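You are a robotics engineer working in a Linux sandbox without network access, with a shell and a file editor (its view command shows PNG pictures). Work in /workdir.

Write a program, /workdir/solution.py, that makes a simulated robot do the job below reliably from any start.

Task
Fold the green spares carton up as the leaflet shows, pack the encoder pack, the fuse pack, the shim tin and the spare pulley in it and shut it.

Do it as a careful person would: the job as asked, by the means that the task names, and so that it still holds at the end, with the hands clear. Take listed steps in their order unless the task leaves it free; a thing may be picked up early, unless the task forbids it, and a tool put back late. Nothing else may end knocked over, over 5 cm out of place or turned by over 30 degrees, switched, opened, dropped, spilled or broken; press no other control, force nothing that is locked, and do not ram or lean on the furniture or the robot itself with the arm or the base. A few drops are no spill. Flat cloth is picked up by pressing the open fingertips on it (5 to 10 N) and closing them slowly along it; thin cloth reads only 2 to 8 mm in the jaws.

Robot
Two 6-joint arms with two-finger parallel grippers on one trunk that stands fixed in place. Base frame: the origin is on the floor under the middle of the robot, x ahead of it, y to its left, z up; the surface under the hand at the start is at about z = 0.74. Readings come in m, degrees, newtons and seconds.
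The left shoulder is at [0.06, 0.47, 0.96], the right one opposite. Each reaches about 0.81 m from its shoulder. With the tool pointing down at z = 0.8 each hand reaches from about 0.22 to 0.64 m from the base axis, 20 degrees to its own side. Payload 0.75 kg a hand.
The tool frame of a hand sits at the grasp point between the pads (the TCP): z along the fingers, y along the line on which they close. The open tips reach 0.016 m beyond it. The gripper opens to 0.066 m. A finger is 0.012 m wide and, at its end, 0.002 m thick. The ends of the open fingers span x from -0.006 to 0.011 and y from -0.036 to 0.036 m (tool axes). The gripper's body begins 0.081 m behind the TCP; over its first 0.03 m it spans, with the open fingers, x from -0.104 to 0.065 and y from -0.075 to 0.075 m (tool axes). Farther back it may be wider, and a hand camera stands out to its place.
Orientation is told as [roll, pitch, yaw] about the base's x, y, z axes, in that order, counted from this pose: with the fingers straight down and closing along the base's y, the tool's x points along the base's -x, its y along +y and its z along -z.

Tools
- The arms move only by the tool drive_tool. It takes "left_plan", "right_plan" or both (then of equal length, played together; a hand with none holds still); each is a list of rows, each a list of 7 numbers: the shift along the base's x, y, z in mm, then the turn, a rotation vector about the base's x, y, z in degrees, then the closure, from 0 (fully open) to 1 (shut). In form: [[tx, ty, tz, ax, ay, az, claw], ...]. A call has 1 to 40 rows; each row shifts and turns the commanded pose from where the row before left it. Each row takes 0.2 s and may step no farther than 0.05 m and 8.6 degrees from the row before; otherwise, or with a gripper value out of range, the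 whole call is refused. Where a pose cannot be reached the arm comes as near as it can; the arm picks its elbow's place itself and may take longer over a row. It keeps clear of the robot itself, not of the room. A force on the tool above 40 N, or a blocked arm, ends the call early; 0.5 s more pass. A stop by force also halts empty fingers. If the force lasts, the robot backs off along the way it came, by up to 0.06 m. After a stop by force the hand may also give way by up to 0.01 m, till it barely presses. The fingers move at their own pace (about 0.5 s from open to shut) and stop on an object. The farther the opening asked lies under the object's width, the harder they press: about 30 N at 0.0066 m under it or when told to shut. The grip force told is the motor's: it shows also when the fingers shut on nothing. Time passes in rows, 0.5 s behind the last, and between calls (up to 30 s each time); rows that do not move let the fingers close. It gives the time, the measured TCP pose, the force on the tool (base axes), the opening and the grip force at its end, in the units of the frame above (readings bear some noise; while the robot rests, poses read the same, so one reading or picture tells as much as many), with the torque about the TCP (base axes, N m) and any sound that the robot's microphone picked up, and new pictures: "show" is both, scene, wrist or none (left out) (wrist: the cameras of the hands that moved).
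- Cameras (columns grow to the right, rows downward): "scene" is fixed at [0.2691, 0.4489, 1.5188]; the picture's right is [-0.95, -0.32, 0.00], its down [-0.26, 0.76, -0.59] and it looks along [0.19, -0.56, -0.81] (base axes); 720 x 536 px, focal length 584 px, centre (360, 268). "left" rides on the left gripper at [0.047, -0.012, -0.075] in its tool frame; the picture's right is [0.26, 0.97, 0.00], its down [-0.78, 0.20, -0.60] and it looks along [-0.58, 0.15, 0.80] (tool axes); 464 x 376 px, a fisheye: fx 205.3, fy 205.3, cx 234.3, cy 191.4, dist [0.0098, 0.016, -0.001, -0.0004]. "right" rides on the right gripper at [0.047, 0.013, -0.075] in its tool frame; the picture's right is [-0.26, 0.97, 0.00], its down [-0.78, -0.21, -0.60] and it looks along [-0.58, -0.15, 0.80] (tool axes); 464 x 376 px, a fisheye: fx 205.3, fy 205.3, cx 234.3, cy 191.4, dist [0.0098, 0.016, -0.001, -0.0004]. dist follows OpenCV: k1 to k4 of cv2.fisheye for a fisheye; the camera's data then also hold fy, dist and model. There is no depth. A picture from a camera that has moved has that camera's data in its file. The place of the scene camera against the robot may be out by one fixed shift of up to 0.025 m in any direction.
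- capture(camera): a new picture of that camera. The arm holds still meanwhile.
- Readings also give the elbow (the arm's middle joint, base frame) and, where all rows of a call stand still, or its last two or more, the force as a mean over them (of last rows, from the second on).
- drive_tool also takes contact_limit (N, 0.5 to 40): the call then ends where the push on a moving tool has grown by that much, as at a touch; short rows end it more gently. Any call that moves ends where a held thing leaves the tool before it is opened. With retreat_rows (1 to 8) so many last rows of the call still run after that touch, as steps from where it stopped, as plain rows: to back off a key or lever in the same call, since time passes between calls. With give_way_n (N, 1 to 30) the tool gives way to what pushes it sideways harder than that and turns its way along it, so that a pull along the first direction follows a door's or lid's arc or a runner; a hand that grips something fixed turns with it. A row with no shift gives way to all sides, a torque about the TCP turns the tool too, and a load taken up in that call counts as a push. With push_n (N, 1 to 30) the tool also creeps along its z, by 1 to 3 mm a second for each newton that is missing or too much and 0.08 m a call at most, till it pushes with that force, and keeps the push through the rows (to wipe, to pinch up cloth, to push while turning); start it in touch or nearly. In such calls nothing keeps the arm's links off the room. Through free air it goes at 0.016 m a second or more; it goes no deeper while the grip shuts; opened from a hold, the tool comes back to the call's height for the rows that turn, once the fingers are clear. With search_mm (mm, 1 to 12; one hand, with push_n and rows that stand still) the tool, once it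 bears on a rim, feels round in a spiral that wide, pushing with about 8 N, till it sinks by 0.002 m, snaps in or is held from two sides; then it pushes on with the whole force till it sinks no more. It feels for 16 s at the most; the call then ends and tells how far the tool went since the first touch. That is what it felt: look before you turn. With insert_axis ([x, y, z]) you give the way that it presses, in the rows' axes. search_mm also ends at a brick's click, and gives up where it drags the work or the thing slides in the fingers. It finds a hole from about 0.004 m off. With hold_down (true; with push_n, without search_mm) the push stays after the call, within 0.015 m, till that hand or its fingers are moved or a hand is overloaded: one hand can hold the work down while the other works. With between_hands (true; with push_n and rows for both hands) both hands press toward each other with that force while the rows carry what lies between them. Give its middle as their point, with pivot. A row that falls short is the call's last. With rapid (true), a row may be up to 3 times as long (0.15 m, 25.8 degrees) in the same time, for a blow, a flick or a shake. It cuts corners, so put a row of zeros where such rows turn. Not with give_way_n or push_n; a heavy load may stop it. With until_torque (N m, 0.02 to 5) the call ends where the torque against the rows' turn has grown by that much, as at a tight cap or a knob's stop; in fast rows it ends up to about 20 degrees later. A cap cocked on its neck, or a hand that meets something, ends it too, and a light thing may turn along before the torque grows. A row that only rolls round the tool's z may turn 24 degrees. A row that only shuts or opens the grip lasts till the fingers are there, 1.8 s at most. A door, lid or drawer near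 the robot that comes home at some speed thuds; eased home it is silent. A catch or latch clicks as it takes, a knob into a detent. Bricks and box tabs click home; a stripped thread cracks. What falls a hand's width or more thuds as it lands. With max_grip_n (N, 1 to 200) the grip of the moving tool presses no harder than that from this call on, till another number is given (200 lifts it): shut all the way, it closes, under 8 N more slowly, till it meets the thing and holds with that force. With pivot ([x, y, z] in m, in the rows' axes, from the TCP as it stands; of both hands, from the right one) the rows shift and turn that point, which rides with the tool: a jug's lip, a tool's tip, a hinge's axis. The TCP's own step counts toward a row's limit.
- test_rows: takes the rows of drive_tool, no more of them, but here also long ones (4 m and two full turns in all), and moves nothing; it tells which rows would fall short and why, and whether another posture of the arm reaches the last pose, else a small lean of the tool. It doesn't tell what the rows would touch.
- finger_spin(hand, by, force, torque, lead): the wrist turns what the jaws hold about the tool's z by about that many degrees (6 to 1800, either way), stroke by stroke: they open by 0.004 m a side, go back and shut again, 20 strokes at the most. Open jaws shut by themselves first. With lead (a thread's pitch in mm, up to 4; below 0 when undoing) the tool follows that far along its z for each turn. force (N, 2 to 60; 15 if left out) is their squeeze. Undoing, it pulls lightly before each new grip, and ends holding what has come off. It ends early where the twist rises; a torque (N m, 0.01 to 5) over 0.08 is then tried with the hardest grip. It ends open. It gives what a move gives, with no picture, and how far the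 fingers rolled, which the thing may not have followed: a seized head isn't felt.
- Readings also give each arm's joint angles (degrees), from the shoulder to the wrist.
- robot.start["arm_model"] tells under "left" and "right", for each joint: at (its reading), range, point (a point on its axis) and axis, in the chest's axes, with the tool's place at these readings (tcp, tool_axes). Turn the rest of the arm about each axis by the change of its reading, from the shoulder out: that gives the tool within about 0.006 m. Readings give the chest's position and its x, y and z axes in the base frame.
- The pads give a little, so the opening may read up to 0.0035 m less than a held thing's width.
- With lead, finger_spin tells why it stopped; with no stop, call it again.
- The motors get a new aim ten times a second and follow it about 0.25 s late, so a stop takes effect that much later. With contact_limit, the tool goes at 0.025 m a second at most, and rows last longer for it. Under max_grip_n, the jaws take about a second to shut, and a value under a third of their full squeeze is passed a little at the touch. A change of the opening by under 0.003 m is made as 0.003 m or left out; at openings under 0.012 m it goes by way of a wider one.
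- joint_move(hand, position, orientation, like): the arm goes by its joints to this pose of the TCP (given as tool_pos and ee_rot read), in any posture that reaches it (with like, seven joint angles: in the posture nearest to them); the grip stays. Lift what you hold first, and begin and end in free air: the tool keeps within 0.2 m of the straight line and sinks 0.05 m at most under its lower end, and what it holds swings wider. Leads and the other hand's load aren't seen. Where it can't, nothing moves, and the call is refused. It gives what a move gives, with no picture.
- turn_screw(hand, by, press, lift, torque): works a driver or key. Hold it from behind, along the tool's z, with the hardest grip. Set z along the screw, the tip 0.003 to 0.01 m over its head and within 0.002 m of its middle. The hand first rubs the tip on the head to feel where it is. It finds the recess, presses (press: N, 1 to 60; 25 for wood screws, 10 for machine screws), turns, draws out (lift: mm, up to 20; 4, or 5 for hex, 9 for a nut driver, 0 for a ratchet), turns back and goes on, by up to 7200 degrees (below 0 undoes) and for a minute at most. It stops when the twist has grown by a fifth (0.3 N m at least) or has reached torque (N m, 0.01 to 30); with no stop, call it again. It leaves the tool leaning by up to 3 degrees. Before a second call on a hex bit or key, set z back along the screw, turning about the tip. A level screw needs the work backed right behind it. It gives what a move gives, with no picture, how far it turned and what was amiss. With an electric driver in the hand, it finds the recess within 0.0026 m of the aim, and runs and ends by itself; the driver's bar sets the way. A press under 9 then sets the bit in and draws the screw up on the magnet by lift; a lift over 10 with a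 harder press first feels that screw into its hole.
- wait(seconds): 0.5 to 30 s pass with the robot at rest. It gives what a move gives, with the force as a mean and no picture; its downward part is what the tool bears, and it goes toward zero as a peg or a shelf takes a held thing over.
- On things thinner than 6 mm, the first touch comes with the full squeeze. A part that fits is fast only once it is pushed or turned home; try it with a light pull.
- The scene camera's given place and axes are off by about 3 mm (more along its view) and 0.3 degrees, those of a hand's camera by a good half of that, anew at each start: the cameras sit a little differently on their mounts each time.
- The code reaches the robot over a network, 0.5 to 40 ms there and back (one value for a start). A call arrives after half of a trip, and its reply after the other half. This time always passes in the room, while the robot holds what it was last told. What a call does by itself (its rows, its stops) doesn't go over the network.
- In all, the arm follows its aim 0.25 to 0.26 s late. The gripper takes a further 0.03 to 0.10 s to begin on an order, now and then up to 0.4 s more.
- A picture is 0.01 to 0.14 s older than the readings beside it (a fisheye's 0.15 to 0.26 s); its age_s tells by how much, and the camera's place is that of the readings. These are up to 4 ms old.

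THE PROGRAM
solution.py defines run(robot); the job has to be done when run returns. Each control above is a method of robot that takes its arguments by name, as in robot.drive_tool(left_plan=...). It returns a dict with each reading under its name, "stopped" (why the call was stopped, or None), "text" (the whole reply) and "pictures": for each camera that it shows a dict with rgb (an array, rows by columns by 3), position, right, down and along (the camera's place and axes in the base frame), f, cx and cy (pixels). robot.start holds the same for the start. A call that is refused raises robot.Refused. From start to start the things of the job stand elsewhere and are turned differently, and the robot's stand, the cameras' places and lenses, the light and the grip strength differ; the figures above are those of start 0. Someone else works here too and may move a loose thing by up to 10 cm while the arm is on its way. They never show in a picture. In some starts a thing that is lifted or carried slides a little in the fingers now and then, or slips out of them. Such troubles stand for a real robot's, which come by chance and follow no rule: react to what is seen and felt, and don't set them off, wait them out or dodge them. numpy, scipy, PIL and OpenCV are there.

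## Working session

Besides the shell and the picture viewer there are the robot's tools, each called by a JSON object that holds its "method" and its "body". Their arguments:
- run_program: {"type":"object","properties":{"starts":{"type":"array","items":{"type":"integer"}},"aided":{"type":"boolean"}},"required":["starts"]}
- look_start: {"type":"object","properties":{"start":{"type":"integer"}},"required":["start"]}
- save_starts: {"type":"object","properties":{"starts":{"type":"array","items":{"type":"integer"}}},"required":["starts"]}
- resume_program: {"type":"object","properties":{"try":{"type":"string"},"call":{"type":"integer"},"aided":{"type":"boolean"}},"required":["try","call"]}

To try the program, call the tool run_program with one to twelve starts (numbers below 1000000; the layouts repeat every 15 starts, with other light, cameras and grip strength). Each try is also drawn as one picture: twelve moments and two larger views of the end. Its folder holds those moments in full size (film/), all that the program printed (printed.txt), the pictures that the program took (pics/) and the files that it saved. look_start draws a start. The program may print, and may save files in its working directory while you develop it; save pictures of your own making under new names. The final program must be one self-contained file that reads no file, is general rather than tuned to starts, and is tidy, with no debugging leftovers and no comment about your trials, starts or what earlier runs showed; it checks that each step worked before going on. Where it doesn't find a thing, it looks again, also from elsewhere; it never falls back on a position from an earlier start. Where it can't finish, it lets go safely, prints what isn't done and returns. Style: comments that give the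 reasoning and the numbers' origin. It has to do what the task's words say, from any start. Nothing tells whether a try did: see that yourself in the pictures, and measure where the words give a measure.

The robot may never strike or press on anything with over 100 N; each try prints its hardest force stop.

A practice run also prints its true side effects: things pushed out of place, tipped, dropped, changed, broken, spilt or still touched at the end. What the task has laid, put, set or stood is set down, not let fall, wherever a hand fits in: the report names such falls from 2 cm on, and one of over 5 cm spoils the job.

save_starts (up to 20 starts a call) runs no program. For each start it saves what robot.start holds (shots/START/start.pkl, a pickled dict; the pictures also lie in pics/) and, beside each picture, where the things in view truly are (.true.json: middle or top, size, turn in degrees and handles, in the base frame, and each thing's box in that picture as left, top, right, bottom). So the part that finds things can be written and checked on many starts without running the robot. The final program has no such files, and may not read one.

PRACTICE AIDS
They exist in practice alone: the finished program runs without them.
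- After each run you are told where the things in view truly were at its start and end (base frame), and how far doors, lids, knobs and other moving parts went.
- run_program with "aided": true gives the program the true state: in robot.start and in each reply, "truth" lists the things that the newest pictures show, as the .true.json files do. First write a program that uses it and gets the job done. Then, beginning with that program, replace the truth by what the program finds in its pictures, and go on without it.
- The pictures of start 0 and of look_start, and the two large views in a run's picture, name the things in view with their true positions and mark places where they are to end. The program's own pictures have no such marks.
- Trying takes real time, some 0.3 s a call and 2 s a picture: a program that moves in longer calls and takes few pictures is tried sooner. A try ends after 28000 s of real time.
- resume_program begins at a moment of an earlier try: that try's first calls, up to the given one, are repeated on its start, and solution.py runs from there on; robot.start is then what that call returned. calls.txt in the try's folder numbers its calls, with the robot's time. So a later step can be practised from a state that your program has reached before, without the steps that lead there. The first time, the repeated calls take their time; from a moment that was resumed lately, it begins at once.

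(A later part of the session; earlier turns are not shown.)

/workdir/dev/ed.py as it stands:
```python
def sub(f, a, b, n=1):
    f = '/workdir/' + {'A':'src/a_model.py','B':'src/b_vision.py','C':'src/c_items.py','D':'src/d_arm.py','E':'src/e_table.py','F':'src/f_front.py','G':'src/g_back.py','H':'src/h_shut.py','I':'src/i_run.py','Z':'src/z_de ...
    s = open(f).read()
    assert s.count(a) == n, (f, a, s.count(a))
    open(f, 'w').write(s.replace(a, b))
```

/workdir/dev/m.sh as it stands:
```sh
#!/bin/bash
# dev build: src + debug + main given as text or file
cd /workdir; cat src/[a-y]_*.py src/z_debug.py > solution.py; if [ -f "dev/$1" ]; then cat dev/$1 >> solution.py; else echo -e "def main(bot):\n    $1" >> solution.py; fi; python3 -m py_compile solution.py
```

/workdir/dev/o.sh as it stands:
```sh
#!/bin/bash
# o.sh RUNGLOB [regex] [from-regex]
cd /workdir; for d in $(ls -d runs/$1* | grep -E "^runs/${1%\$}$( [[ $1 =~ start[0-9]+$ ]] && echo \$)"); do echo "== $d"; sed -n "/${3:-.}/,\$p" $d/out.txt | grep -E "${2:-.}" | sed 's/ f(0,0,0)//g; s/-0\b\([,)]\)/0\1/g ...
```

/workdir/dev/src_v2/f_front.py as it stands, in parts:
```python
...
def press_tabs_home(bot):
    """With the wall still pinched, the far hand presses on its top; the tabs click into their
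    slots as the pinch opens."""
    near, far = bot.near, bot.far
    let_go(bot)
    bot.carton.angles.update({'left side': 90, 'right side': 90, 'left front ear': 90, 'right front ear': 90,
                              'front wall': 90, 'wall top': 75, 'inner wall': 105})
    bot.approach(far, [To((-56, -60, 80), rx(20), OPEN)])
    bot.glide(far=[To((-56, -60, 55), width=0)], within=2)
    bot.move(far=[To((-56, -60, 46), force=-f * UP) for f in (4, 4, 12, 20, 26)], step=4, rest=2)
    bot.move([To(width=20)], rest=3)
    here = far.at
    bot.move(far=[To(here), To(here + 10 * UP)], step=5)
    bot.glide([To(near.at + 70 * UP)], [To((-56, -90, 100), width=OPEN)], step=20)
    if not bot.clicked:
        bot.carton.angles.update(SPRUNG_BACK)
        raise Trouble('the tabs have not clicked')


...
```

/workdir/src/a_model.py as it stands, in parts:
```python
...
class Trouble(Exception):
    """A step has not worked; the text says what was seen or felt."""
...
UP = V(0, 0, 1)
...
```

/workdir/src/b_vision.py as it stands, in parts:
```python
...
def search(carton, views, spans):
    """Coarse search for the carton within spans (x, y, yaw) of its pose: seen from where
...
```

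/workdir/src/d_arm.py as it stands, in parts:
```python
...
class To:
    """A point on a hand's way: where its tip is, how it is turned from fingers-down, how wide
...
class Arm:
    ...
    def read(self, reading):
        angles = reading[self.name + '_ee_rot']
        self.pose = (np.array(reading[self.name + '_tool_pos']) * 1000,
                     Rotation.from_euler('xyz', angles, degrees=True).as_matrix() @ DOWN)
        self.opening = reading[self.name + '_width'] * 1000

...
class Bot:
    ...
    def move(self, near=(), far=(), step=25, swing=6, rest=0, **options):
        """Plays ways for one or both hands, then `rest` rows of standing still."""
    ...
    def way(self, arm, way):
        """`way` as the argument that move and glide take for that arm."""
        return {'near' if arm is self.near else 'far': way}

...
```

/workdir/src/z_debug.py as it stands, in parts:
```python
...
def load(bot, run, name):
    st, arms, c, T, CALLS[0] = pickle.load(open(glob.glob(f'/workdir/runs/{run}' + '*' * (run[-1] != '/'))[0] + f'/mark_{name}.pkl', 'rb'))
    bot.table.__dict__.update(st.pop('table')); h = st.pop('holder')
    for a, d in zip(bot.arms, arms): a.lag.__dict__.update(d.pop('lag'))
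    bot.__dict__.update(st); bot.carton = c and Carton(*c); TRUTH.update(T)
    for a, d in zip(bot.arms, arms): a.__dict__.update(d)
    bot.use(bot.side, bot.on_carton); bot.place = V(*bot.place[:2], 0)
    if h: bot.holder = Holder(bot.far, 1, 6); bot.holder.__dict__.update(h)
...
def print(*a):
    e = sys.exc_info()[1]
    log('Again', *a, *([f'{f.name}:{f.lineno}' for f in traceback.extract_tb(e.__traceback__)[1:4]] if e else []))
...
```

```bash
cd /workdir; grep -h "press_tabs_home" runs/0[6-9]*/out.txt | grep -E "f\(-?0,-?0,-2[0-9]\)|STOP" | grep -v Again | sed -E 's/.*press_tabs_home:[0-9]+ //' | cut -c1-130 | sort -t'F' -k2 | awk '{print}' | tail -70
```

```text
L(-57,-60,48) e(-0.6,0.3,2.3) f(0,0,-26) F(-0,-0,34) w0/26 
L(-55,-60,47) e(1.2,0.0,1.1) f(0,0,-26) F(-0,-1,30) w0/26 heard: click, click 
L(-56,-62,47) e(-0.0,-1.6,0.9) f(0,0,-26) F(-0,-1,32) w0/17 heard: click, click 
L(-56,-60,46) e(0.5,-0.5,-0.1) f(0,0,-26) F(-0,-1,33) w0/16 heard: click, click 
L(-51,-56,65) e(0.0,0.0,0.0) f(0,0,0) F(-0,1,-0) w0/0 STOP stopped in row 7 (left hand): the force on the tool passed its limit at
L(-55,-60,47) e(0.5,0.4,1.1) f(0,0,-26) F(-0,1,32) w0/26 heard: click, click 
L(-56,-62,48) e(0.4,-1.9,1.6) f(0,0,-26) F(-0,2,32) w0/25 
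L(-56,-60,49) e(0.4,-0.1,3.0) f(0,0,-26) F(-1,-0,32) w0/22 
L(-56,-62,46) e(0.3,-1.6,0.4) f(0,0,-26) F(-1,-1,31) w0/17 heard: click, click 
L(-56,-60,48) e(0.5,-0.0,1.7) f(0,0,-26) F(-1,-2,31) w0/14 heard: click, click 
L(-57,-61,47) e(-0.9,-0.7,1.0) f(0,0,-26) F(-1,1,32) w0/23 
L(-57,-61,47) e(-1.5,-0.9,1.4) f(0,0,-26) F(-2,-0,31) w0/23 heard: click, click 
L(-70,-80,15) e(-13.8,-19.8,-31.2) f(0,0,-26) F(-3,-1,2) w0/25 
L(-54,-60,47) e(2.1,-0.1,1.3) f(0,0,-26) F(-3,-1,32) w0/15 heard: click, click 
L(-28,-72,89) e(0.0,0.0,0.0) f(0,0,0) F(-3,-11,12) w5/19 STOP stopped in row 3 (left hand): the force on the tool passed its limit
L(-56,-61,47) e(-0.3,-1.3,1.0) f(0,0,-26) F(-3,-2,32) w0/26 
L(-56,-60,48) e(-0.3,-0.1,1.9) f(0,0,-26) F(-4,-4,30) w0/15 heard: click, click 
L(-56,-59,49) e(-0.0,1.3,3.0) f(0,0,-26) F(-5,-4,32) w0/24 
L(-55,-61,46) e(1.2,-1.0,-0.1) f(0,0,-26) F(0,-0,31) w0/25 heard: click, click 
L(-56,-61,48) e(-0.2,-0.9,1.9) f(0,0,-26) F(0,-0,35) w0/26 
L(-57,-60,49) e(-0.9,0.1,2.7) f(0,0,-26) F(0,0,32) w0/25 
L(-54,-60,48) e(1.8,-0.1,2.4) f(0,0,-26) F(0,1,28) w0/23 
L(-56,-61,46) e(0.1,-0.7,0.5) f(0,0,-26) F(0,1,31) w0/26 heard: click, click 
L(-57,-61,47) e(-1.0,-0.7,0.7) f(0,0,-26) F(0,1,32) w0/19 heard: click, click 
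L(-56,-61,48) e(0.1,-0.6,2.2) f(0,0,-26) F(0,2,33) w0/21 
L(-56,-60,48) e(0.2,-0.4,2.0) f(0,0,-26) F(1,-0,32) w0/25 
L(-55,-60,48) e(0.7,0.2,2.1) f(0,0,-26) F(1,-0,34) w0/26 heard: click, click 
L(-57,-60,47) e(-0.6,-0.2,1.1) f(0,0,-26) F(1,0,33) w0/26 
L(-56,-61,47) e(0.2,-0.9,1.2) f(0,0,-26) F(1,0,34) w0/26 
L(-55,-59,50) e(0.0,0.0,0.0) f(0,0,0) F(1,1,1) w0/0 STOP stopped in row 12 (left hand): the force on the tool passed its limit at 
L(-55,-61,46) e(1.4,-1.2,-0.3) f(0,0,-26) F(1,1,30) w0/18 heard: click, click 
L(-56,-60,47) e(-0.3,-0.2,0.9) f(0,0,-26) F(1,1,31) w0/26 
L(-56,-61,46) e(-0.4,-0.9,0.3) f(0,0,-26) F(1,1,32) w0/24 heard: click, click 
L(-55,-60,48) e(0.8,0.1,1.9) f(0,0,-26) F(1,1,33) w0/26 
L(-56,-60,47) e(-0.1,0.4,1.3) f(0,0,-26) F(1,1,34) w0/17 heard: click, click 
L(-57,-62,47) e(-0.8,-1.7,1.4) f(0,0,-26) F(1,2,30) w0/25 
L(-57,-61,47) e(-0.7,-0.9,0.7) f(0,0,-26) F(1,2,32) w0/26 heard: click, click 
L(-55,-60,47) e(0.6,-0.2,1.4) f(0,0,-26) F(2,1,33) w0/25 heard: click, click 
L(-56,-60,47) e(0.4,-0.4,1.4) f(0,0,-26) F(2,1,34) w0/24 
L(-56,-60,48) e(-0.4,0.3,1.8) f(0,0,-26) F(2,1,34) w0/26 
L(-56,-60,48) e(-0.4,-0.3,1.5) f(0,0,-26) F(2,1,35) w0/24 heard: click, click 
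L(-54,-59,50) e(0.0,0.0,0.0) f(0,0,0) F(2,3,-1) w0/0 STOP stopped in row 11 (left hand): the force on the tool passed its limit at
R(-59,53,11) e(0.0,0.0,0.0) f(0,0,0) F(3,-6,-0) w20/0 STOP stopped in row 2 (left hand): the force on the tool passed its limit at
L(-55,-60,48) e(0.7,-0.1,2.5) f(0,0,-26) F(3,0,36) w0/19 
L(-56,-62,46) e(0.2,-2.5,0.2) f(0,0,-26) F(3,1,31) w0/16 heard: click, click 
L(-57,-62,46) e(-1.1,-2.3,-0.3) f(0,0,-26) F(3,1,34) w0/17 
L(-55,-60,47) e(0.6,-0.5,1.1) f(0,0,-26) F(3,2,32) w0/18 heard: click, click 
L(-55,-60,49) e(1.3,-0.3,3.2) f(0,0,-26) F(3,2,33) w0/23 
L(-55,-60,48) e(0.5,-0.2,1.6) f(0,0,-26) F(3,2,36) w0/25 
L(-57,-61,47) e(-0.9,-0.9,0.9) f(0,0,-26) F(3,3,30) w0/18 
L(-54,-60,48) e(1.5,0.2,1.6) f(0,0,-26) F(3,3,31) w0/26 
L(-55,-61,47) e(0.9,-0.8,0.8) f(0,0,-26) F(3,3,34) w0/20 heard: click, click hardest press of base, trunk or arm so far: 33 N 
L(-56,-60,48) e(0.0,-0.5,2.1) f(0,0,-26) F(3,4,33) w0/26 
L(-55,-60,48) e(0.9,0.3,1.9) f(0,0,-26) F(4,2,31) w0/25 
L(-56,-59,48) e(-0.0,0.7,1.9) f(0,0,-26) F(4,3,30) w0/26 heard: click, click 
L(-55,-61,47) e(1.3,-0.7,1.1) f(0,0,-26) F(4,3,32) w0/26 
L(-56,-60,47) e(0.4,0.1,1.3) f(0,0,-26) F(4,3,34) w0/17 heard: click, click 
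L(-56,-60,47) e(0.4,-0.1,1.2) f(0,0,-26) F(4,4,32) w0/23 heard: click, click 
L(-54,-61,48) e(1.7,-0.5,1.7) f(0,0,-26) F(5,1,35) w0/18 heard: click, click 
L(-56,-62,46) e(-0.3,-2.2,0.2) f(0,0,-26) F(5,3,31) w0/19 heard: click, click 
L(-57,-60,47) e(-0.9,0.3,1.4) f(0,0,-26) F(5,4,30) w0/26 heard: click, click 
L(-56,-60,47) e(-0.4,-0.2,0.9) f(0,0,-26) F(5,5,30) w0/15 heard: click, click 
L(-56,-63,46) e(0.3,-2.5,0.4) f(0,0,-26) F(6,5,33) w0/25 
```

```bash
cd /workdir; sed -n 95,290p src/d_arm.py
```

```text
        return np.c_[np.diag(self.sense), np.diag(levers), np.eye(6)]

    def aim(self, shoulder, q, load):
        p, R = forward(shoulder, q + self.terms(q) @ self.x[:18] + load)
        return p - self.x[18:21], R @ turn(-self.x[21:])

    def learn(self, shoulder, q, aim):
        aimed = inverse(shoulder, aim[0] + self.x[18:21], aim[1] @ turn(self.x[21:]), q)
        k = abs(self.sense) == 1
        miss = (aimed - q - self.terms(q) @ self.x[:18])[k].clip(-3, 3)
        H = np.c_[self.terms(q), -np.linalg.inv(jacobian(shoulder, q, np.zeros(3)))][k]
        noise = V(0.1, 0.15, 0.15, 0.3, 0.15, 0.3)[k]
        gain = self.P @ H.T @ np.linalg.inv(H @ self.P @ H.T + np.diag(noise ** 2))
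        self.x += gain @ miss
        self.P -= gain @ H @ self.P


class Arm:
    """Turns a way for the fingertip into rows that allow for friction, load and sag."""

    def __init__(self, name, side, reading):
        self.name, self.side, self.shoulder = name, side, V(60, 470 * side, 960)
        self.frame, self.tip, self.lag, self.load = Frame(), BETWEEN, Lag(), None
        self.mount, self.fixes, self.fix, self.hold_fix = np.zeros(3), [], np.zeros(6), None
        self.q = V(-55 * side, 20, 75, 0, 85, -55 * side)
        self.read(reading)
        self.width = self.opening
        self.restart()

    def read(self, reading):
        angles = reading[self.name + '_ee_rot']
        self.pose = (np.array(reading[self.name + '_tool_pos']) * 1000,
                     Rotation.from_euler('xyz', angles, degrees=True).as_matrix() @ DOWN)
        self.opening = reading[self.name + '_width'] * 1000

    def restart(self):
        self.aim = self.goal = self.pose
        self.q, self.force = self.joints(self.pose), np.zeros(3)
        self.lag.lose_aim(self.shoulder, self.q)

    def settle(self):
        """Makes where the hand is its goal. No joint has to move then, so none lags."""
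        self.goal, self.q, self.lag.sense[:] = self.pose, self.joints(self.pose), 0

    def set_out(self, push=(0, 0, 0)):
        """Friction will act against the way still to go from here, and against a push (mm)."""
        self.q = self.joints((self.pose[0] - self.frame.axes @ push, self.pose[1]))

    def joints(self, pose):
        return inverse(self.shoulder, *pose, self.q)

    def as_read(self, at, R):
        """The reading at which the tip truly is at `at` and the tool truly turned by R."""
        f = self.frame
        R = f.axes @ R @ f.mirror @ DOWN
        return f.origin + f.axes @ at - R @ f.mirror @ self.tip - self.fix[:3], turn(-self.fix[3:]) @ R

    def as_true(self, p, R):
        f, R = self.frame, turn(self.fix[3:]) @ R
        return f.axes.T @ (p + self.fix[:3] + R @ f.mirror @ self.tip - f.origin), f.axes.T @ R @ DOWN @ f.mirror

    @property
    def at(self):
        return self.as_true(*self.pose)[0]

    def levers(self):
        """Metres that the tip moves, in the frame's axes, for a radian of each joint."""
        J = jacobian(self.shoulder, self.q, self.frame.mirror @ self.tip)
        return self.frame.axes.T @ np.degrees(J[:3]) / 1000

    def spring(self):
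        """The tip's stiffness in N/mm."""
        J = self.levers()
        return np.linalg.inv(J / STIFFNESS @ J.T) / 1000

    def make_up(self, force, at, axes=(1, 1, 1)):
        """`force`, grown by most of what the tip still lacks to get to `at` along the given axes."""
        return np.clip(force + 0.6 * self.spring() @ ((at - self.at) * axes) * axes, -9, 9)

    def sway(self, at):
        """The same for the waist alone, which is soft and has next to no friction."""
        lever = self.levers()[:, 0]
        return 0.8 * STIFFNESS[0] * lever * (lever @ (at - self.at) / 1000) / (lever @ lever) ** 2

    def path(self, way, step, swing):
        (p, R), width, force = self.as_true(*self.goal), self.width, self.force
        path, Q = [], self.frame.mirror @ self.frame.axes  # the wrist's roll counts from straight ahead
        for to in way:
            P = p if to.at is None else V(*to.at)
            a = lean_and_yaw(Q @ R)
            by = 0 * a if to.R is None else lean_and_yaw(Q @ to.R) - a
            width = width if to.width is None else to.width
            n = int(max(norm(P - p) / step, norm(by) / swing, norm(to.force - force) / 5) + 0.999) or 1
            path += [(p + (P - p) * s, Q.T @ turn((a + by * s)[:3]) @ rz((a + by * s)[3]), width,
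                      force + (to.force - force) * s) for s in np.arange(1, n + 1) / n]
            p, R, _, force = path[-1]
        return path

    def check(self, path):
        q = self.q
        for at, R, _, _ in path:
            before, q = q, inverse(self.shoulder, *self.as_read(at, R), q)
            if np.any((q < np.minimum(LOWEST, before - 0.5)) | (q > np.maximum(HIGHEST, before + 0.5))):
                raise Trouble(f'the {self.name} arm cannot reach')

    def row(self, at, R, width, force):
        """The row that takes the hand on to one point of a path."""
        self.goal, self.width, self.force = self.as_read(at, R), width, force
        q = self.joints(self.goal)
        self.lag.follow(q - self.q)
        self.q = q
        p, R = self.lag.aim(self.shoulder, q, np.degrees(force @ self.levers() / STIFFNESS))
        shift, by = p - self.aim[0], rotvec(R @ self.aim[1].T)
        share = 1 / max(1, norm(shift) / 49, norm(by) / 8.5)  # the limits of a row
        self.aim = self.aim[0] + share * shift, turn(share * by) @ self.aim[1]
        return [float(x) for x in (*(share * shift), *(share * by), np.clip(1 - width / OPEN, 0, 1))]

    def learn(self):
        """To be called at rest in free air."""
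        self.q = self.joints(self.pose)
        self.lag.learn(self.shoulder, self.q, self.aim)


class Stopped(Trouble):
    """The robot has ended a move early."""


class Bot:
    """The robot and what is known of the table. `near` is the arm on the side that the frame
    calls left and does the work; `far` mostly holds the carton."""

    def __init__(self, robot):
        self.robot = robot
        self.arms = Arm('left', 1, robot.start), Arm('right', -1, robot.start)
        self.table, self.carton, self.holder, self.place = Table(), None, None, None
        self.clicked = False
        self.use(1)

    def use(self, side, on_carton=False):
        self.side, self.on_carton = side, on_carton
        self.near, self.far = self.arms[::side]
        for arm in self.arms:
            arm.frame = Frame(self.carton.pose if on_carton else (0, 0, 0), side)

    def mine(self, name):
        """The full name of the near arm's 'side', 'wing', ..."""
        return f'{self.near.name} {name}'

    def note(self, reading):
        for arm in self.arms:
            arm.read(reading)
        self.clicked |= 'click' in reading['text']
        if reading['stopped']:
            for arm in self.arms:
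                arm.restart()
            raise Stopped(reading['stopped'])
        for arm in self.arms:
            if f'{arm.name} hand out of reach' in reading['text']:
                arm.restart()
                raise Trouble(f'the {arm.name} hand has not got where it was sent')

    def pinch(self, arm, way, what):
        """Shuts a hand on the double front wall. The jaws may be late, or a fingertip stuck on the base."""
        self.move(**self.way(arm, way), step=12, rest=4, max_grip_n=200)
        if arm.opening > 11:
            self.move(**self.way(arm, [To(arm.at + 2 * UP, force=3 * UP)]), rest=6)
        if not 4 < arm.opening < 14:
            raise Trouble(f'the {what} is not in the fingers')

    def wait(self, seconds):
        self.note(self.robot.wait(seconds=seconds))

    def move(self, near=(), far=(), step=25, swing=6, rest=0, **options):
        """Plays ways for one or both hands, then `rest` rows of standing still."""
        paths = {arm: arm.path(way, step, swing) for arm, way in ((self.near, near), (self.far, far)) if way}
        rows = max(map(len, paths.values())) + rest
        for arm, path in paths.items():
            arm.check(path)
            path += [path[-1]] * (rows - len(path))
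        for i in range(0, rows, 40):
            plans = {arm.name + '_plan': [arm.row(*point) for point in path[i:i + 40]]
                     for arm, path in paths.items()}
            try:
                reading = self.robot.drive_tool(**plans, **options)
            except self.robot.Refused as refusal:
                reading = dict(self.robot.wait(seconds=0.5), stopped=str(refusal))
            self.note(reading)

    def glide(self, near=(), far=(), within=None, step=40):
        """A move through free air, corrected till the tips are `within` mm of their goals."""
        for _ in range(3):
            self.move(near, far, step=step, swing=7.5, rest=2)
            for arm, way in ((self.near, near), (self.far, far)):
                if way:
                    arm.learn()
            near, far = ([To()] if way and within and norm(arm.at - arm.as_true(*arm.goal)[0]) > within else ()
```

```bash
cd /workdir; sed -n '/MARK pfus/,/MARK pshi/p' runs/098_start30/out.txt | cut -c1-170 | sed 's/ f(0,0,0)//g' | head -48; sed -n '/^def over(/,/^def make_room/p' src/e_table.py
```

```text
MARK pfus call 584 t 1025.2
[1028] work_from:1355 L(49,201,149) e(0.9,0.6,-0.5) F(-5,2,1) w66/0 R(52,-201,150) e(-1.7,-1.2,-0.3) F(7,4,-2) w66/0 
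[1030] pick_up:1184 R(309,-255,59) e(0.9,0.8,-1.4) F(2,1,4) w66/0 
[1031] pick_up:1197 R(312,-254,25) e(-0.2,-0.8,-2.4) F(2,1,4) w62/0 
[1032] pick_up:1197 R(313,-252,30) e(0.8,0.4,2.7) F(2,2,-6) w62/0 
[1034] pick_up:1197 R(313,-252,27) e(0.5,0.7,-0.4) F(1,1,3) w62/0 
[1035] pick_up:1198 R(312,-253,6) e(-0.5,-0.0,0.7) F(-5,-4,21) w61/0 
[1042] pick_up:1201 R(312,-252,6) e(-0.5,0.8,0.6) F(-4,-3,20) w58/5 
Again Trying to pack the shim tin: the shim tin is not in the fingers pack:1938 put_in:1947 pick_up:1203
[1043] clear_hands:2165 L(397,201,150) e(-1.0,0.3,-0.2) F(-2,0,-2) w66/0 R(312,-252,6) e(0.3,-0.3,0.1) F(-1,-3,7) w44/2 
[1045] clear_hands:2172 L(396,235,212) e(-0.6,-1.2,1.3) F(0,-1,-5) w66/0 
[1048] put_back:2155 R(311,-252,63) e(0.0,0.0,0.0) F(-1,-1,-1) w16/0 STOP stopped in row 7 (right hand): the held thing left the tool; the commanded pose is now 
[1050] clear_hands:2172 R(296,-256,130) e(-1.0,0.1,-1.5) F(0,0,-5) w30/0 
[1052] survey:1085 L(348,189,241) e(-1.8,-1.3,1.2) F(-4,5,-3) w66/0 R(349,-190,238) e(-0.8,0.1,-1.7) F(-5,-6,-3) w66/0 
[1056] work_from:1355 L(52,198,150) e(1.9,0.1,0.3) F(2,-0,4) w66/0 R(53,-201,152) e(0.9,0.5,2.1) F(2,1,3) w66/0 
[1058] pick_up:1184 R(314,-256,60) e(0.5,1.8,0.0) F(1,0,3) w66/0 
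[1060] pick_up:1197 R(313,-254,25) e(-1.0,-1.2,-1.9) F(2,2,4) w62/0 
[1061] pick_up:1197 R(314,-253,28) e(0.1,0.5,1.2) F(-0,-1,-6) w62/0 
[1062] pick_up:1198 R(313,-253,6) e(-0.7,0.2,0.6) F(-2,1,8) w62/0 
[1069] pick_up:1201 R(314,-255,5) e(0.0,-1.7,0.3) F(-1,-2,12) w56/4 
Again Trying to pack the shim tin: the shim tin is not in the fingers pack:1938 put_in:1947 pick_up:1203
[1069] clear_hands:2165 L(396,201,148) e(0.2,-0.1,0.0) F(4,-2,-2) w66/0 R(314,-255,5) e(0.2,-0.3,-0.0) F(2,2,-4) w50/0 
[1072] clear_hands:2172 L(395,235,208) e(-0.7,-0.7,-0.6) F(1,-2,-6) w66/0 
[1074] put_back:2155 R(312,-253,61) e(-1.8,-0.2,-2.1) F(-2,-4,-1) w39/7 
[1075] set_down:1219 R(314,-253,26) e(-0.0,-0.3,-2.8) F(1,2,2) w39/7 
[1076] set_down:1219 R(314,-253,31) e(0.5,-0.1,2.0) F(3,4,-5) w39/7 
[1078] set_down:1219 R(313,-253,28) e(-0.2,-0.4,-1.1) F(-4,-4,1) w39/7 
[1080] set_down:1223 R(315,-252,5) e(1.2,0.5,1.4) f(0,0,-2) F(-4,-2,13) w39/7 
[1081] set_down:1226 R(317,-259,6) e(3.4,-6.0,2.0) F(-6,-11,17) w55/0 
[1082] set_down:1228 R(312,-259,33) e(-0.4,1.7,2.4) F(4,4,-6) w57/0 
[1084] clear_hands:2172 R(298,-263,103) e(0.1,-0.8,1.6) F(-0,-0,-5) w66/0 
[1086] survey:1085 L(350,190,239) e(0.0,-0.2,-0.5) F(-6,5,-2) w66/0 R(346,-189,241) e(-4.3,1.1,0.7) F(-5,-6,-2) w66/0 
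[1090] work_from:1355 L(54,196,150) e(3.6,-2.7,0.2) F(1,-0,3) w66/0 R(53,-203,154) e(0.8,-2.3,3.5) F(1,-0,3) w66/0 
[1092] pick_up:1184 R(315,-260,58) e(0.3,-1.6,-1.6) F(1,1,3) w66/0 
[1094] pick_up:1197 R(315,-253,26) e(-0.1,-0.8,-1.2) F(2,1,3) w62/0 
[1095] pick_up:1198 R(314,-253,6) e(-0.4,-0.5,0.7) F(-5,-5,9) w61/0 
[1098] pick_up:1201 R(317,-250,6) e(2.0,2.0,0.6) F(-1,-0,4) w39/9 
[1100] put_in:1952 R(314,-253,46) e(-0.3,-0.1,1.4) F(1,0,-6) w39/9 
[1102] put_in:1955 R(1,-165,62) e(-0.7,0.0,-1.5) F(-0,-0,-6) w39/9 
[1104] put_in:1957 R(33,4,63) e(-0.1,2.3,0.3) F(-6,-11,1) w39/9 
   >> #97 put_in:1957 r m0.85 fix(1.5,-1.2,4.9,3.4,1.7,-2.1) true (339,5,-1) est (5.6,-4.2,0.4)  lbe=88 rbe=92~97 wt=86 iw=94~90 bw=46 llw=96 rlw=99 lf=70~67
[1105] set_down:1219 R(35,2,33) e(1.3,-0.0,1.0) F(-1,-0,2) w39/9 
[1107] set_down:1223 R(35,1,7) e(1.4,-1.2,0.2) f(0,0,-2) F(1,2,1) w39/9 
[1108] set_down:1226 R(35,0,7) e(1.2,-1.7,0.0) F(-3,-5,2) w45/0 
[1110] set_down:1228 R(30,-2,31) e(0.4,-2.0,-0.7) F(6,12,-5) w45/0 
[1111] put_in:1960 R(28,-2,81) e(2.9,-1.7,0.5) F(7,12,-4) w66/0 
   >> #98 put_in:1961 r m0.85 fix(0.7,-1.1,4.6,3.4,1.6,-2.0) true (339,5,-1) est (7.2,-4.2,0.0)  lbe=88 rbe=92~96 fw=89~86 wt=86 iw=94~90 bw=46 llw=96 rlw=99 lf=70
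MARK pshi call 636 t 1112.3
def over(xy, z, yaw, lean, width=None):
    """Fingers that lean reach a little past the item's middle, so that their pads lie on it."""
    return To(V(*xy[:2], z) - rz(yaw)[:, 0] * 7 * sind(lean), rz(yaw) @ ry(lean), width)


def transfer(bot, arm, to, height=110):
    """Brings an empty hand to a place by way of a height that clears the open carton's walls."""
    there = V(*to.at)
    bot.glide(**bot.way(arm, [To((*arm.at[:2], max(arm.at[2], height))),
                              To((*there[:2], max(there[2], height)), to.R, to.width), to]))


def pick_up(bot, name, to_pack=False):
    """Takes an item in the fingers, looking at it from close by first. Returns the grasp."""
    bot.use(1)
    for _ in range(4):
        pose, grasp = bot.table.items[name], choose_grasp(bot, name, to_pack) or choose_grasp(bot, name, False)
        arm, _, yaw, lean, width = grasp
        arm.tip = BETWEEN
        transfer(bot, arm, over(pose, 60, yaw, lean, OPEN))
        view = bot.view(arm)
        seen = find_item(view, colours(view), name, pose, 140)
        if seen is None:
            survey(bot, [name])
            continue
        turned = wrap(seen[2] - pose[2], 180) if 'pack' in name else 0
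        bot.table.items[name] = seen
        if norm(seen[:2] - pose[:2]) < 22 and abs(turned) < 15:
            break
    else:
        raise Trouble(f'the {name} is not where it was seen')
    arm.fix, yaw = view.fix, yaw + turned
    bot.glide(**bot.way(arm, [over(seen, 27, yaw, lean, min(OPEN, width + 22))]), within=2)
    bot.move(**bot.way(arm, [over(seen, GRASP_HEIGHT, yaw, lean)]), step=8, rest=1)
    if arm.at[2] > GRASP_HEIGHT + 7:
        raise Trouble(f'the fingers do not get down beside the {name}')
    bot.move(**bot.way(arm, [To(width=0)]), rest=4, max_grip_n=ITEM_GRIP)
    arm.load = grasp._replace(yaw=yaw)
    check_held(arm.load)
    return arm.load


def is_held(grasp):
    return grasp.width - 6 < grasp.arm.opening < grasp.width + 4  # the pads give by up to 3.5 mm


def check_held(grasp):
    if not is_held(grasp):
        raise Trouble(f'the {grasp.name} is not in the fingers')


def set_down(bot, grasp, xy, yaw, floor, gap):
    """Lowers the held item on to a surface and lets go by `gap` only when it stands there."""
    arm = grasp.arm
    bot.glide(**bot.way(arm, [over(xy, floor + GRASP_HEIGHT + 24, yaw, grasp.lean)]), within=2, step=15)
    check_held(grasp)
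    down = over(xy, floor + GRASP_HEIGHT - 1, yaw, grasp.lean)
    down.force = -2 * UP
    bot.move(**bot.way(arm, [down]), step=6, rest=2)
    if arm.at[2] > down.at[2] + 10:
        raise Trouble(f'the {grasp.name} does not get down')
    bot.move(**bot.way(arm, [To(width=min(OPEN, arm.opening + gap))]), rest=2, max_grip_n=200)
    arm.load = None
    bot.move(**bot.way(arm, [To(arm.at + 25 * arm.as_true(*arm.goal)[1][:, 2])]), step=10)


def kept_clear(bot):
    """The lane that the hands work in and all that the blank sweeps on its way there."""
    taken = (abs(MAP[..., 1] - bot.place[1]) < 200).astype('u1')
    for share in np.linspace(0, 1, 8):
        pose = bot.carton.pose + share * (bot.place - bot.carton.pose)
        for panel in PANELS.values():
            paint(taken, pose[:2] + np.array(panel.outline) @ rz(pose[2])[:2, :2].T)
    return taken


def in_the_way(bot, name):
    return room_round(kept_clear(bot))[cell(bot.table.items[name])] < 35


def lay_aside(bot, grasp):
    """Puts the held item on the nearest free spot from which it can be packed, square to the robot."""
    arm, name, pose = grasp.arm, grasp.name, bot.table.items[grasp.name]
    lane, room = room_round(kept_clear(bot)), room_round(bot.table.taken(but=name) | (1 - bot.table.seen))
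    x, y = MAP[::6, ::6, 0], MAP[::6, ::6, 1]
    cost = norm(MAP[::6, ::6] - pose[:2]) + 20 * np.maximum(0, 65 - room[::6, ::6])
    inward, headroom = arm.shoulder[:2] - MAP[::6, ::6], room_round(bot.table.tall)
    forearm = MAP[::6, ::6] + 130 * inward / norm(inward)[..., None]  # so far it is under the roller's top
    cost += 20 * np.maximum(0, np.maximum(120 - headroom[::6, ::6], 80 - headroom[cell(forearm)]))
    cost[(lane[::6, ::6] < 48) | (x < bot.table.edge() + 50) | (y * arm.side < 0) | (abs(y) > 360)] = np.inf
    square_on = 0 if grasp.width == ITEMS[name][1] else 90
    yaw = grasp.yaw - wrap(grasp.yaw - square_on, 180) if 'pack' in name else grasp.yaw
    spots = MAP[::6, ::6].reshape(-1, 2)[np.argsort(cost, None)[:np.isfinite(cost).sum()]]
    spot, yaw = next(((s, w) for s in spots for w in (yaw, grasp.yaw)
                      if within_reach(arm, (*s, GRASP_HEIGHT), rz(w) @ ry(grasp.lean))
                      and all(within_reach(arm, (s[0] + off, s[1], z), ry(PACKING_LEAN))
                              for off in (-8, 20) for z in (GRASP_HEIGHT, 80))),
                     (pose[:2], grasp.yaw))
    try:
        way = [over(pose, CARRIED, grasp.yaw, grasp.lean), over(spot, CARRIED, yaw, grasp.lean)]
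        bot.glide(**bot.way(arm, way), step=22)
        set_down(bot, grasp, spot, yaw, 0, 18)
    finally:
        if arm.load and is_held(grasp):  # something is in the arm's way there
            paint(bot.table.tall, footprint(V(*spot, 0), (20, 20, 0)))
    bot.table.items[name] = V(*spot, pose[2] + yaw - grasp.yaw)
    if in_the_way(bot, name):
        raise Trouble(f'there is no free spot for the {name}')


def make_room(bot):
```

```bash
cd /workdir; python3 - <<'E'
import re,glob,collections
rows=[]
for f in sorted(glob.glob('runs/0[7-9]*/out.txt')):
    L=open(f).read().split('\n')
    for i,l in enumerate(L[:-2]):
        m=re.search(r'pick_up:\d+ ([LR])\((-?\d+),(-?\d+),(-?\d+)\) e\(.*?\) f\(.*?\) F\((-?\d+),(-?\d+),(-?\d+)\) w(\d+)/(\d+)',l)
        n=re.search(r'pick_up:\d+ ([LR])\((-?\d+),(-?\d+),(-?\d+)\) e\(.*?\) f\(.*?\) F\((-?\d+),(-?\d+),(-?\d+)\) w(\d+)/(\d+)',L[i+1])
        if m and n and int(m[4])<14 and int(n[4])<14:
            rows.append((int(m[7]),'not in the fingers' in L[i+2], f[5:16], m[4], m[8], n[8], n[7]))
c=collections.Counter((min(r[0],20)//2*2,r[1]) for r in rows)
print(sorted(c.items()))
for r in rows:
    if r[1]: print(r)
E
sed -n '/MARK penc/,/MARK pfus/p' runs/098_start35/out.txt | cut -c1-170 | sed 's/ f(0,0,0)//g' | head -12; grep -n "^ITEMS" -A3 src/c_items.py
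```

```text
[((0, False), 1), ((2, False), 211), ((2, True), 3), ((4, False), 102), ((4, True), 1), ((6, False), 8), ((8, False), 4), ((8, True), 1), ((10, False), 4), ((12, False), 1), ((14, False), 1), ((16, False), 1), ((20, False), 1), ((20, True), 1)]
(3, True, '074_start15', '5', '60', '1', '3')
(2, True, '082_start23', '4', '62', '0', '1')
(4, True, '088_start32', '5', '62', '0', '2')
(21, True, '098_start30', '6', '61', '58', '20')
(8, True, '098_start30', '6', '62', '56', '12')
(3, True, '098_start35', '4', '56', '0', '3')
MARK penc call 490 t 859.8
[862] work_from:1355 L(54,205,151) e(3.5,1.9,1.0) F(6,-4,-3) w66/0 R(49,-197,148) e(-1.0,-0.4,-1.9) F(1,1,3) w66/0 
[865] pick_up:1184 R(390,-279,59) e(0.5,-0.0,-0.8) F(1,0,4) w66/0 
[866] pick_up:1197 R(392,-275,26) e(-1.3,-0.2,-0.5) F(-5,-4,3) w56/0 
[867] pick_up:1198 R(392,-274,4) e(-1.6,0.4,-0.8) F(-3,-1,3) w56/0 
[872] pick_up:1201 R(394,-274,5) e(0.2,0.1,-0.4) F(-2,-1,3) w0/0 
Again Trying to pack the fuse pack: the fuse pack is not in the fingers pack:1938 put_in:1947 pick_up:1203
[873] clear_hands:2165 L(397,202,152) e(-0.1,-0.1,0.1) F(0,-0,-0) w66/0 R(394,-274,5) e(0.0,0.0,0.0) F(1,0,-1) w0/0 
[875] clear_hands:2172 L(395,236,213) e(-1.5,-1.0,0.3) F(0,-1,-6) w66/0 
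[878] clear_hands:2172 R(380,-273,74) e(0.2,0.7,0.4) F(4,2,-5) w0/0 
[880] survey:1085 L(350,189,239) e(-0.0,-1.2,-1.3) F(-5,5,-2) w66/0 R(349,-186,240) e(-1.2,4.2,-0.5) F(-5,-6,-4) w66/0 
[883] work_from:1355 L(50,197,148) e(-0.2,0.2,-2.0) F(0,1,3) w66/0 R(45,-203,150) e(-0.7,0.6,-0.3) F(0,-0,3) w66/0 
5:ITEMS = {'encoder pack': (54, 38, 18), 'fuse pack': (50, 34, 18),
6-         'shim tin': (40, 40, 18), 'spare pulley': (39, 39, 17)}
7-
8-# The part of the table that the arms work on, as a map with a cell every CELL mm.
```

```bash
cd /workdir; python3 - <<'E'
exec(open('/workdir/dev/ed.py').read())
sub('D', """        self.opening = reading[self.name + '_width'] * 1000
""", """        self.opening = reading[self.name + '_width'] * 1000
        self.borne = reading[self.name + '_force'][2]  # on the way down, friction adds some 4 N
""")
sub('E', """        raise Trouble(f'the fingers do not get down beside the {name}')
""", """        raise Trouble(f'the fingers do not get down beside the {name}')
    if arm.borne > 7:  # the light grip cannot drag the fingertips over the table
        bot.move(**bot.way(arm, [To(arm.at + 3 * UP)]), rest=1)
""")
sub('F', """    bot.move(far=[To((-56, -60, 46), force=-f * UP) for f in (4, 4, 12, 20, 26)], step=4, rest=2)
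""", """    for force in (12, 19, 26):
        bot.move(far=[To((-56, -60, 46), force=-force * UP)], step=3, rest=2)
        if far.borne > 29:  # another 7 N would come too near the robot's stop at 40
            break
""")
E
sed -n '/^def press_tabs_home/,/^def lock_front/p' src/f_front.py; grep -n "def path" -A14 src/d_arm.py | head -3
```

```text
def press_tabs_home(bot):
    """With the wall still pinched, the far hand presses on its top; the tabs click into their
    slots as the pinch opens."""
    near, far = bot.near, bot.far
    let_go(bot)
    bot.carton.angles.update({'left side': 90, 'right side': 90, 'left front ear': 90, 'right front ear': 90,
                              'front wall': 90, 'wall top': 75, 'inner wall': 105})
    bot.approach(far, [To((-56, -60, 80), rx(20), OPEN)])
    bot.glide(far=[To((-56, -60, 55), width=0)], within=2)
    for force in (12, 19, 26):
        bot.move(far=[To((-56, -60, 46), force=-force * UP)], step=3, rest=2)
        if far.borne > 29:  # another 7 N would come too near the robot's stop at 40
            break
    bot.move([To(width=20)], rest=3)
    here = far.at
    bot.move(far=[To(here), To(here + 10 * UP)], step=5)
    bot.glide([To(near.at + 70 * UP)], [To((-56, -90, 100), width=OPEN)], step=20)
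    if not bot.clicked:
        bot.carton.angles.update(SPRUNG_BACK)
        raise Trouble('the tabs have not clicked')


def lock_front(bot):
180:    def path(self, way, step, swing):
181-        (p, R), width, force = self.as_true(*self.goal), self.width, self.force
182-        path, Q = [], self.frame.mirror @ self.frame.axes  # the wrist's roll counts from straight ahead
```

```bash
cd /workdir; python3 - <<'E'
exec(open('/workdir/dev/ed.py').read())
sub('F', "    for force in (12, 19, 26):\n        bot.move(far=[To((-56, -60, 46), force=-force * UP)], step=3, rest=2)", "    for force in (4, 12, 19, 26):\n        bot.move(far=[To((-56, -60, 46), force=-force * UP)], step=4, rest=2)")
sub('Z', "    for a, d in zip(bot.arms, arms): a.__dict__.update(d)\n", "    for a, d in zip(bot.arms, arms): a.__dict__.update(d)\n")
E
dev/m.sh "job(bot)"; grep "MARK front" runs/098_start30/out.txt
```

```text
MARK front call 218 t 393.2
```

{"method": "resume_program", "body": {"try": "098_start30", "call": 218, "aided": true}}

```text
start 30: the program ran to its end; ended at 1253 s after 486 calls; force stops 0; side effects: none; picture: runs/099_start30/film.png
truly, at the start (base frame, m): green spares carton middle [0.386, 0.015, 0.741], turned -96.0 degrees; encoder pack middle [0.357, 0.216, 0.749], turned 75.0 degrees; green spares carton inside top [0.388, 0.015, 0.743], turned -96.0 degrees; fuse pack middle [0.584, -0.201, 0.749], turned 51.0 degrees; shim tin middle [0.363, -0.15, 0.749], turned -88.0 degrees; spare pulley middle [0.478, 0.217, 0.748], turned 172.0 degrees; green spares carton right front ear middle [0.29, -0.088, 0.741], turned to -0.0 degrees (shut 90.0, open 0.0); green spares carton right side middle [0.375, -0.097, 0.741], turned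 to 0.0 degrees (shut 90.0, open 0.0); green spares carton left front ear middle [0.314, 0.137, 0.741], turned to -0.0 degrees (shut 90.0, open 0.0); green spares carton right back ear middle [0.457, -0.106, 0.741], turned to 0.0 degrees (shut 90.0, open 0.0); green spares carton left side middle [0.398, 0.128, 0.741], turned to 0.0 degrees (shut 90.0, open 0.0); green spares carton front wall middle [0.304, 0.024, 0.741], turned to -0.0 degrees (shut 90.0, open 0.0); green spares carton wall top middle [0.279, 0.027, 0.741], turned to -0.0 degrees (shut 90.0, open 0.0); green spares carton inner wall middle [0.255, 0.029, 0.741], turned to 0.0 degrees (shut 90.0, open 0.0); green spares carton left back ear middle [0.48, 0.119, 0.741], turned to 0.0 degrees (shut 90.0, open 0.0); green spares carton back wall middle [0.469, 0.007, 0.741], turned to -0.0 degrees (shut 90.0, open 0.0)
truly, at the end (base frame, m): green spares carton inside top [0.395, -0.02, 0.743], turned -3.0 degrees; green spares carton wall top middle [0.391, -0.08, 0.785], turned to 85.4 degrees (shut 90.0, open 0.0); green spares carton lid flap middle [0.392, -0.071, 0.784], turned to 91.2 degrees (shut 90.0, open 0.0); green spares carton front wall middle [0.391, -0.083, 0.763], turned to 89.3 degrees (shut 90.0, open 0.0); green spares carton inner wall middle [0.391, -0.076, 0.764], turned to 93.6 degrees (shut 90.0, open 0.0); green spares carton back wall middle [0.398, 0.041, 0.763], turned to 86.2 degrees (shut 90.0, open 0.0); green spares carton lid middle [0.395, -0.013, 0.793], turned to 85.1 degrees (shut 90.0, open 0.0); green spares carton left back ear middle [0.331, 0.041, 0.763], turned to 89.3 degrees (shut 90.0, open 0.0); green spares carton right side middle [0.485, -0.027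, 0.763], turned to 91.5 degrees (shut 90.0, open 0.0); green spares carton left lid wing middle [0.31, -0.013, 0.778], turned to 98.1 degrees (shut 90.0, open 0.0); green spares carton left side middle [0.303, -0.016, 0.763], turned to 90.1 degrees (shut 90.0, open 0.0); scrap tray middle [0.505, -0.32, 0.754], turned -90.0 degrees; yellow tray middle [0.405, 0.32, 0.752], turned -180.0 degrees; roller spacer middle [0.455, -0.48, 0.845], turned -90.0 degrees; green wheel middle [0.455, -0.48, 0.826], turned -90.0 degrees; orange wheel middle [0.455, -0.48, 0.863], turned -90.0 degrees
truly, parts that move: green spares carton right front ear turns from 90 (shut) to 0 (open) degrees: -0 at the start, -76 to 139.1 on the way, 89.6 at the end; green spares carton right side turns from 90 (shut) to 0 (open) degrees: 0 at the start, 0 to 160.5 on the way, 91.5 at the end; green spares carton left front ear turns from 90 (shut) to 0 (open) degrees: -0 at the start, -76.1 to 144.6 on the way, 89.5 at the end; green spares carton right back ear turns from 90 (shut) to 0 (open) degrees: 0 at the start, -76 to 153.5 on the way, 89.5 at the end; green spares carton left side turns from 90 (shut) to 0 (open) degrees: 0 at the start, 0 to 159.8 on the way, 90.1 at the end; green spares carton front wall turns from 90 (shut) to 0 (open) degrees: -0 at the start, -0 to 90.7 on the way, 89.3 at the end; green spares carton wall top turns from 90 (shut) to 0 (open) degrees: -0 at the start, -0 to 98.8 on the way, 85.4 at the end; green spares carton inner wall turns from 90 (shut) to 0 (open) degrees: 0 at the start, 0 to 110 on the way, 93.6 at the end
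```

```bash
cd /workdir; W=170 dev/o.sh 099 "Again|FAIL|CRASH|40 N|END|press_tabs_home.*-(12|19|26)\)"; W=170 dev/o.sh 099 "fold_tuck|raise_lid|crease_lid|get_behind|shut_lid|end|__init__" | grep ">>"; sed -n '/MARK wing2/,/MARK tuck/p' runs/099_start30/out.txt | cut -c1-170 | sed 's/ f(0,0,0)//g' | tail -24
```

```text
== runs/099_start30
[484] press_tabs_home:1658 L(-57,-60,49) e(-0.6,-0.3,2.6) f(0,0,-12) F(-2,-4,21) w0/26 
[485] press_tabs_home:1658 L(-56,-60,48) e(-0.4,-0.1,2.4) f(0,0,-19) F(-3,-2,26) w0/25 
[487] press_tabs_home:1658 L(-56,-60,48) e(-0.4,0.2,1.9) f(0,0,-26) F(1,0,33) w0/26 
Again Trying to fold the left back ear in: the left back ear stands at 86 degrees only fold_back_ear:1720 check_fold:1415
Again Trying to shut the lid: the lid has not stayed shut shut_lid:2125
Again Trying to shut the lid: the lid has not stayed shut shut_lid:2125
Again Trying to shut the lid: the lid has not stayed shut shut_lid:2125
Again Trying to shut the lid: the lid has not stayed shut shut_lid:2125
FAIL gave up: shut the lid 2366
END t=1252 calls=704 pics=77 real=928 cpu=33 from 06:47:53
   >> #37 fold_tuck:1881 l m0.89 fix(-1.5,-0.1,3.8,-0.5,-0.1,-0.7) true (384,-99,88) est (5.2,-0.1,1.9)  lbe=88 rbe=91 bw=14 llw=99 rlw=100 lf=70
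   >> #39 raise_lid:1897 l m0.92 fix(-1.3,-0.9,4.4,0.5,-1.9,-0.3) true (384,-96,88) est (4.8,-2.7,1.2)  lbe=87 rbe=91 fw=90~84 iw=93 bw=14 llw=99 rlw=100 lf=70
   >> #40 raise_lid:1905 l m0.88 fix(-0.8,0.2,3.3,-0.7,-1.2,-0.1) true (384,-96,88) est (3.6,-2.5,1.6)  lbe=87 rbe=91 fw=90~84 iw=93 bw=48 llw=99 rlw=100 lf=70
   >> #60 get_behind_lid:1994 l m0.62* fix(-0.1,-0.3,3.3,0.5,-1.1,-0.6) true (385,-18,88) est (6.9,-2.1,1.9)  lbe=88 rbe=90 fw=90~86 wt=86 iw=94~90 bw=45 llw=99 rlw=100 l
   >> #61 get_behind_lid:1994 l m0.85 fix(-0.0,-0.5,3.8,-0.5,-1.6,-0.1) true (386,-17,87) est (5.9,-4.3,1.6)  lbe=88 rbe=90 fw=89~86 wt=85 iw=94~90 bw=50 l=25 llw=99 rlw=
   >> #63 __init__:2056 r m0.79 fix(2.6,-2.9,5.0,3.0,0.3,-2.2) true (392,-20,86) est (-3.4,0.3,2.7)  lbe=90 rbe=90 wt=85 iw=94~90 bw=91 l=59 llw=99 rlw=100 lf=70
   >> #64 shut_lid:2121 r m0.89 fix(2.8,-4.1,4.4,1.6,0.5,-2.5) true (393,-20,87) est (-7.5,3.5,2.3)  lbe=89 rbe=89 wt=85 iw=94~90 bw=86 l=87 llw=98 rlw=99 lf=90
   >> #67 shut_lid:2112 l m0.90 fix(2.7,-3.7,0.8,1.8,-1.4,-0.4) true (393,-20,87) est (5.6,1.5,1.4)  lbe=89 rbe=89 wt=85 iw=94~90 bw=86 l=87~97 llw=98 rlw=99 lf=90
   >> #68 shut_lid:2121 r m0.81 fix(5.0,-3.7,5.4,1.5,0.3,-3.2) true (393,-20,87) est (-1.7,2.8,1.6)  lbe=89 rbe=89 wt=85 iw=94~90 bw=86 l=85 llw=98 rlw=99 lf=91
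   >> #71 shut_lid:2112 l m0.88 fix(2.7,-2.6,0.9,2.5,-1.6,-0.4) true (393,-20,87) est (8.5,1.4,1.3)  ls=90~85 lbe=89 rbe=89 fw=89~94 wt=85 iw=94~90 bw=86 l=85~96 llw=98 r
   >> #72 shut_lid:2121 r m0.75 fix(5.2,-3.7,4.3,1.9,0.3,-3.3) true (394,-21,87) est (0.9,3.0,1.5)  ls=90~85 lbe=89 rbe=90 fw=89~94 wt=85 iw=94~90 bw=86 l=86 llw=98 rlw=9
   >> #75 shut_lid:2112 l m0.85 fix(4.4,-0.8,1.3,0.8,-1.6,-0.3) true (394,-21,87) est (3.5,0.8,1.0)  ls=90~85 lbe=89 rbe=90 fw=89~94 wt=85 iw=94~90 bw=86 l=86 llw=98 rlw=
   >> #76 shut_lid:2121 r m0.77 fix(5.1,-4.3,3.3,2.0,0.4,-3.3) true (395,-22,87) est (-2.5,2.8,1.3)  ls=90~85 lbe=89 rbe=90 fw=89~93 wt=85 iw=94~90 bw=86 l=85 llw=98 rlw=
[788] bring:1757 R(-91,-10,150) e(0.9,0.0,-0.2) F(4,-8,-2) w66/0 
[790] fold_flap:1839 L(292,1,21) e(-0.3,0.6,-1.2) F(3,5,4) w40/0 
   >> #34 fold_flap:1839 l m0.88 fix(-1.6,-0.8,2.5,0.1,-1.6,-0.6) true (383,-100,88) est (5.0,-2.1,1.2)  lbe=88 rbe=91 bw=14 llw=99 rlw=100
[794] lower_lid:1816 R(169,1,55) e(2.9,0.7,0.5) F(2,-1,2) w50/0 
   >> #35 lower_lid:1816 r m0.88 fix(3.6,-2.6,7.8,2.5,1.6,-2.4) true (383,-100,88) est (4.9,-2.1,1.3)  lbe=88 rbe=91 bw=14 llw=99 rlw=100
[795] lower_lid:1817 R(168,-1,16) e(-1.3,-0.8,0.2) F(-9,6,3) w50/0 
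[797] fold_flap:1841 L(269,1,11) e(-1.3,0.8,-0.7) F(2,4,4) w40/0 
[798] fold_flap:1842 L(246,-1,8) e(1.5,-0.9,-1.2) F(3,5,4) w40/0 
[799] press_down:1304 R(169,-2,14) e(-0.6,-1.5,1.7) F(-8,6,3) w50/0 
[800] press_down:1305 R(171,-2,6) e(1.3,-1.7,3.2) f(0,0,-6) F(-9,6,14) w50/1 
[802] press_down:1309 R(171,-2,6) e(-0.4,-0.0,-0.0) f(0,0,-20) F(5,-4,19) w50/0 
[804] fold_flap:1846 L(233,-1,23) e(0.6,-1.3,-0.7) f(-6,0,3) F(7,2,-7) w41/4 
   >> #36 fold_flap:1851 l m0.73 fix(-1.7,-3.3,2.2,-0.4,-1.7,-0.4) true (384,-96,88) est (4.0,-5.8,1.2) tilt 14 lbe=88 rbe=91 bw=14 llw=99 rlw=100 lf=59
[805] fold_flap:1855 L(227,-1,24) e(1.3,-0.9,-2.7) f(-6,0,2) F(4,-2,-10) w41/2 R(170,-2,6) e(-0.5,-0.0,-0.1) f(3,0,-20) F(-0,-3,20) w50/0 
[806] fold_flap:1855 L(213,2,30) e(-5.2,1.6,2.4) f(-6,1,3) F(4,0,-5) w40/2 R(170,-2,6) e(-0.5,-0.0,-0.1) f(3,-1,-20) F(-1,0,19) w50/0 
[806] fold_flap:1855 L(203,2,31) e(-8.3,2.1,4.4) f(-5,2,1) F(7,5,6) w40/0 R(171,-2,6) e(-0.4,-0.0,-0.0) f(3,-1,-20) F(-1,1,18) w50/0 
[807] fold_flap:1855 L(204,3,30) e(-7.2,2.8,3.0) f(-3,2,1) F(1,-1,4) w40/0 R(171,-2,6) e(-0.4,-0.1,-0.1) f(1,-1,-20) F(8,-5,20) w50/0 
[818] fold_flap:1857 L(236,-1,21) e(1.5,-0.7,-0.8) F(-2,-0,4) w40/0 
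[820] fold_flap:1858 L(264,-0,102) e(0.3,-0.3,-1.1) F(-3,-6,-5) w40/0 
[824] fold_flap:1860 R(164,-1,47) e(-0.6,1.1,-4.6) F(11,-7,-6) w50/0 
[828] fold_flap:1861 R(-98,-6,151) e(0.4,2.1,1.2) F(4,-5,-3) w66/0 
[829] fold_tuck:1880 L(255,0,90) e(-0.2,0.1,-0.2) F(5,7,1) w66/0 
   >> #37 fold_tuck:1881 l m0.89 fix(-1.5,-0.1,3.8,-0.5,-0.1,-0.7) true (384,-99,88) est (5.2,-0.1,1.9)  lbe=88 rbe=91 bw=14 llw=99 rlw=100 lf=70
MARK tuck call 476 t 830.9
```

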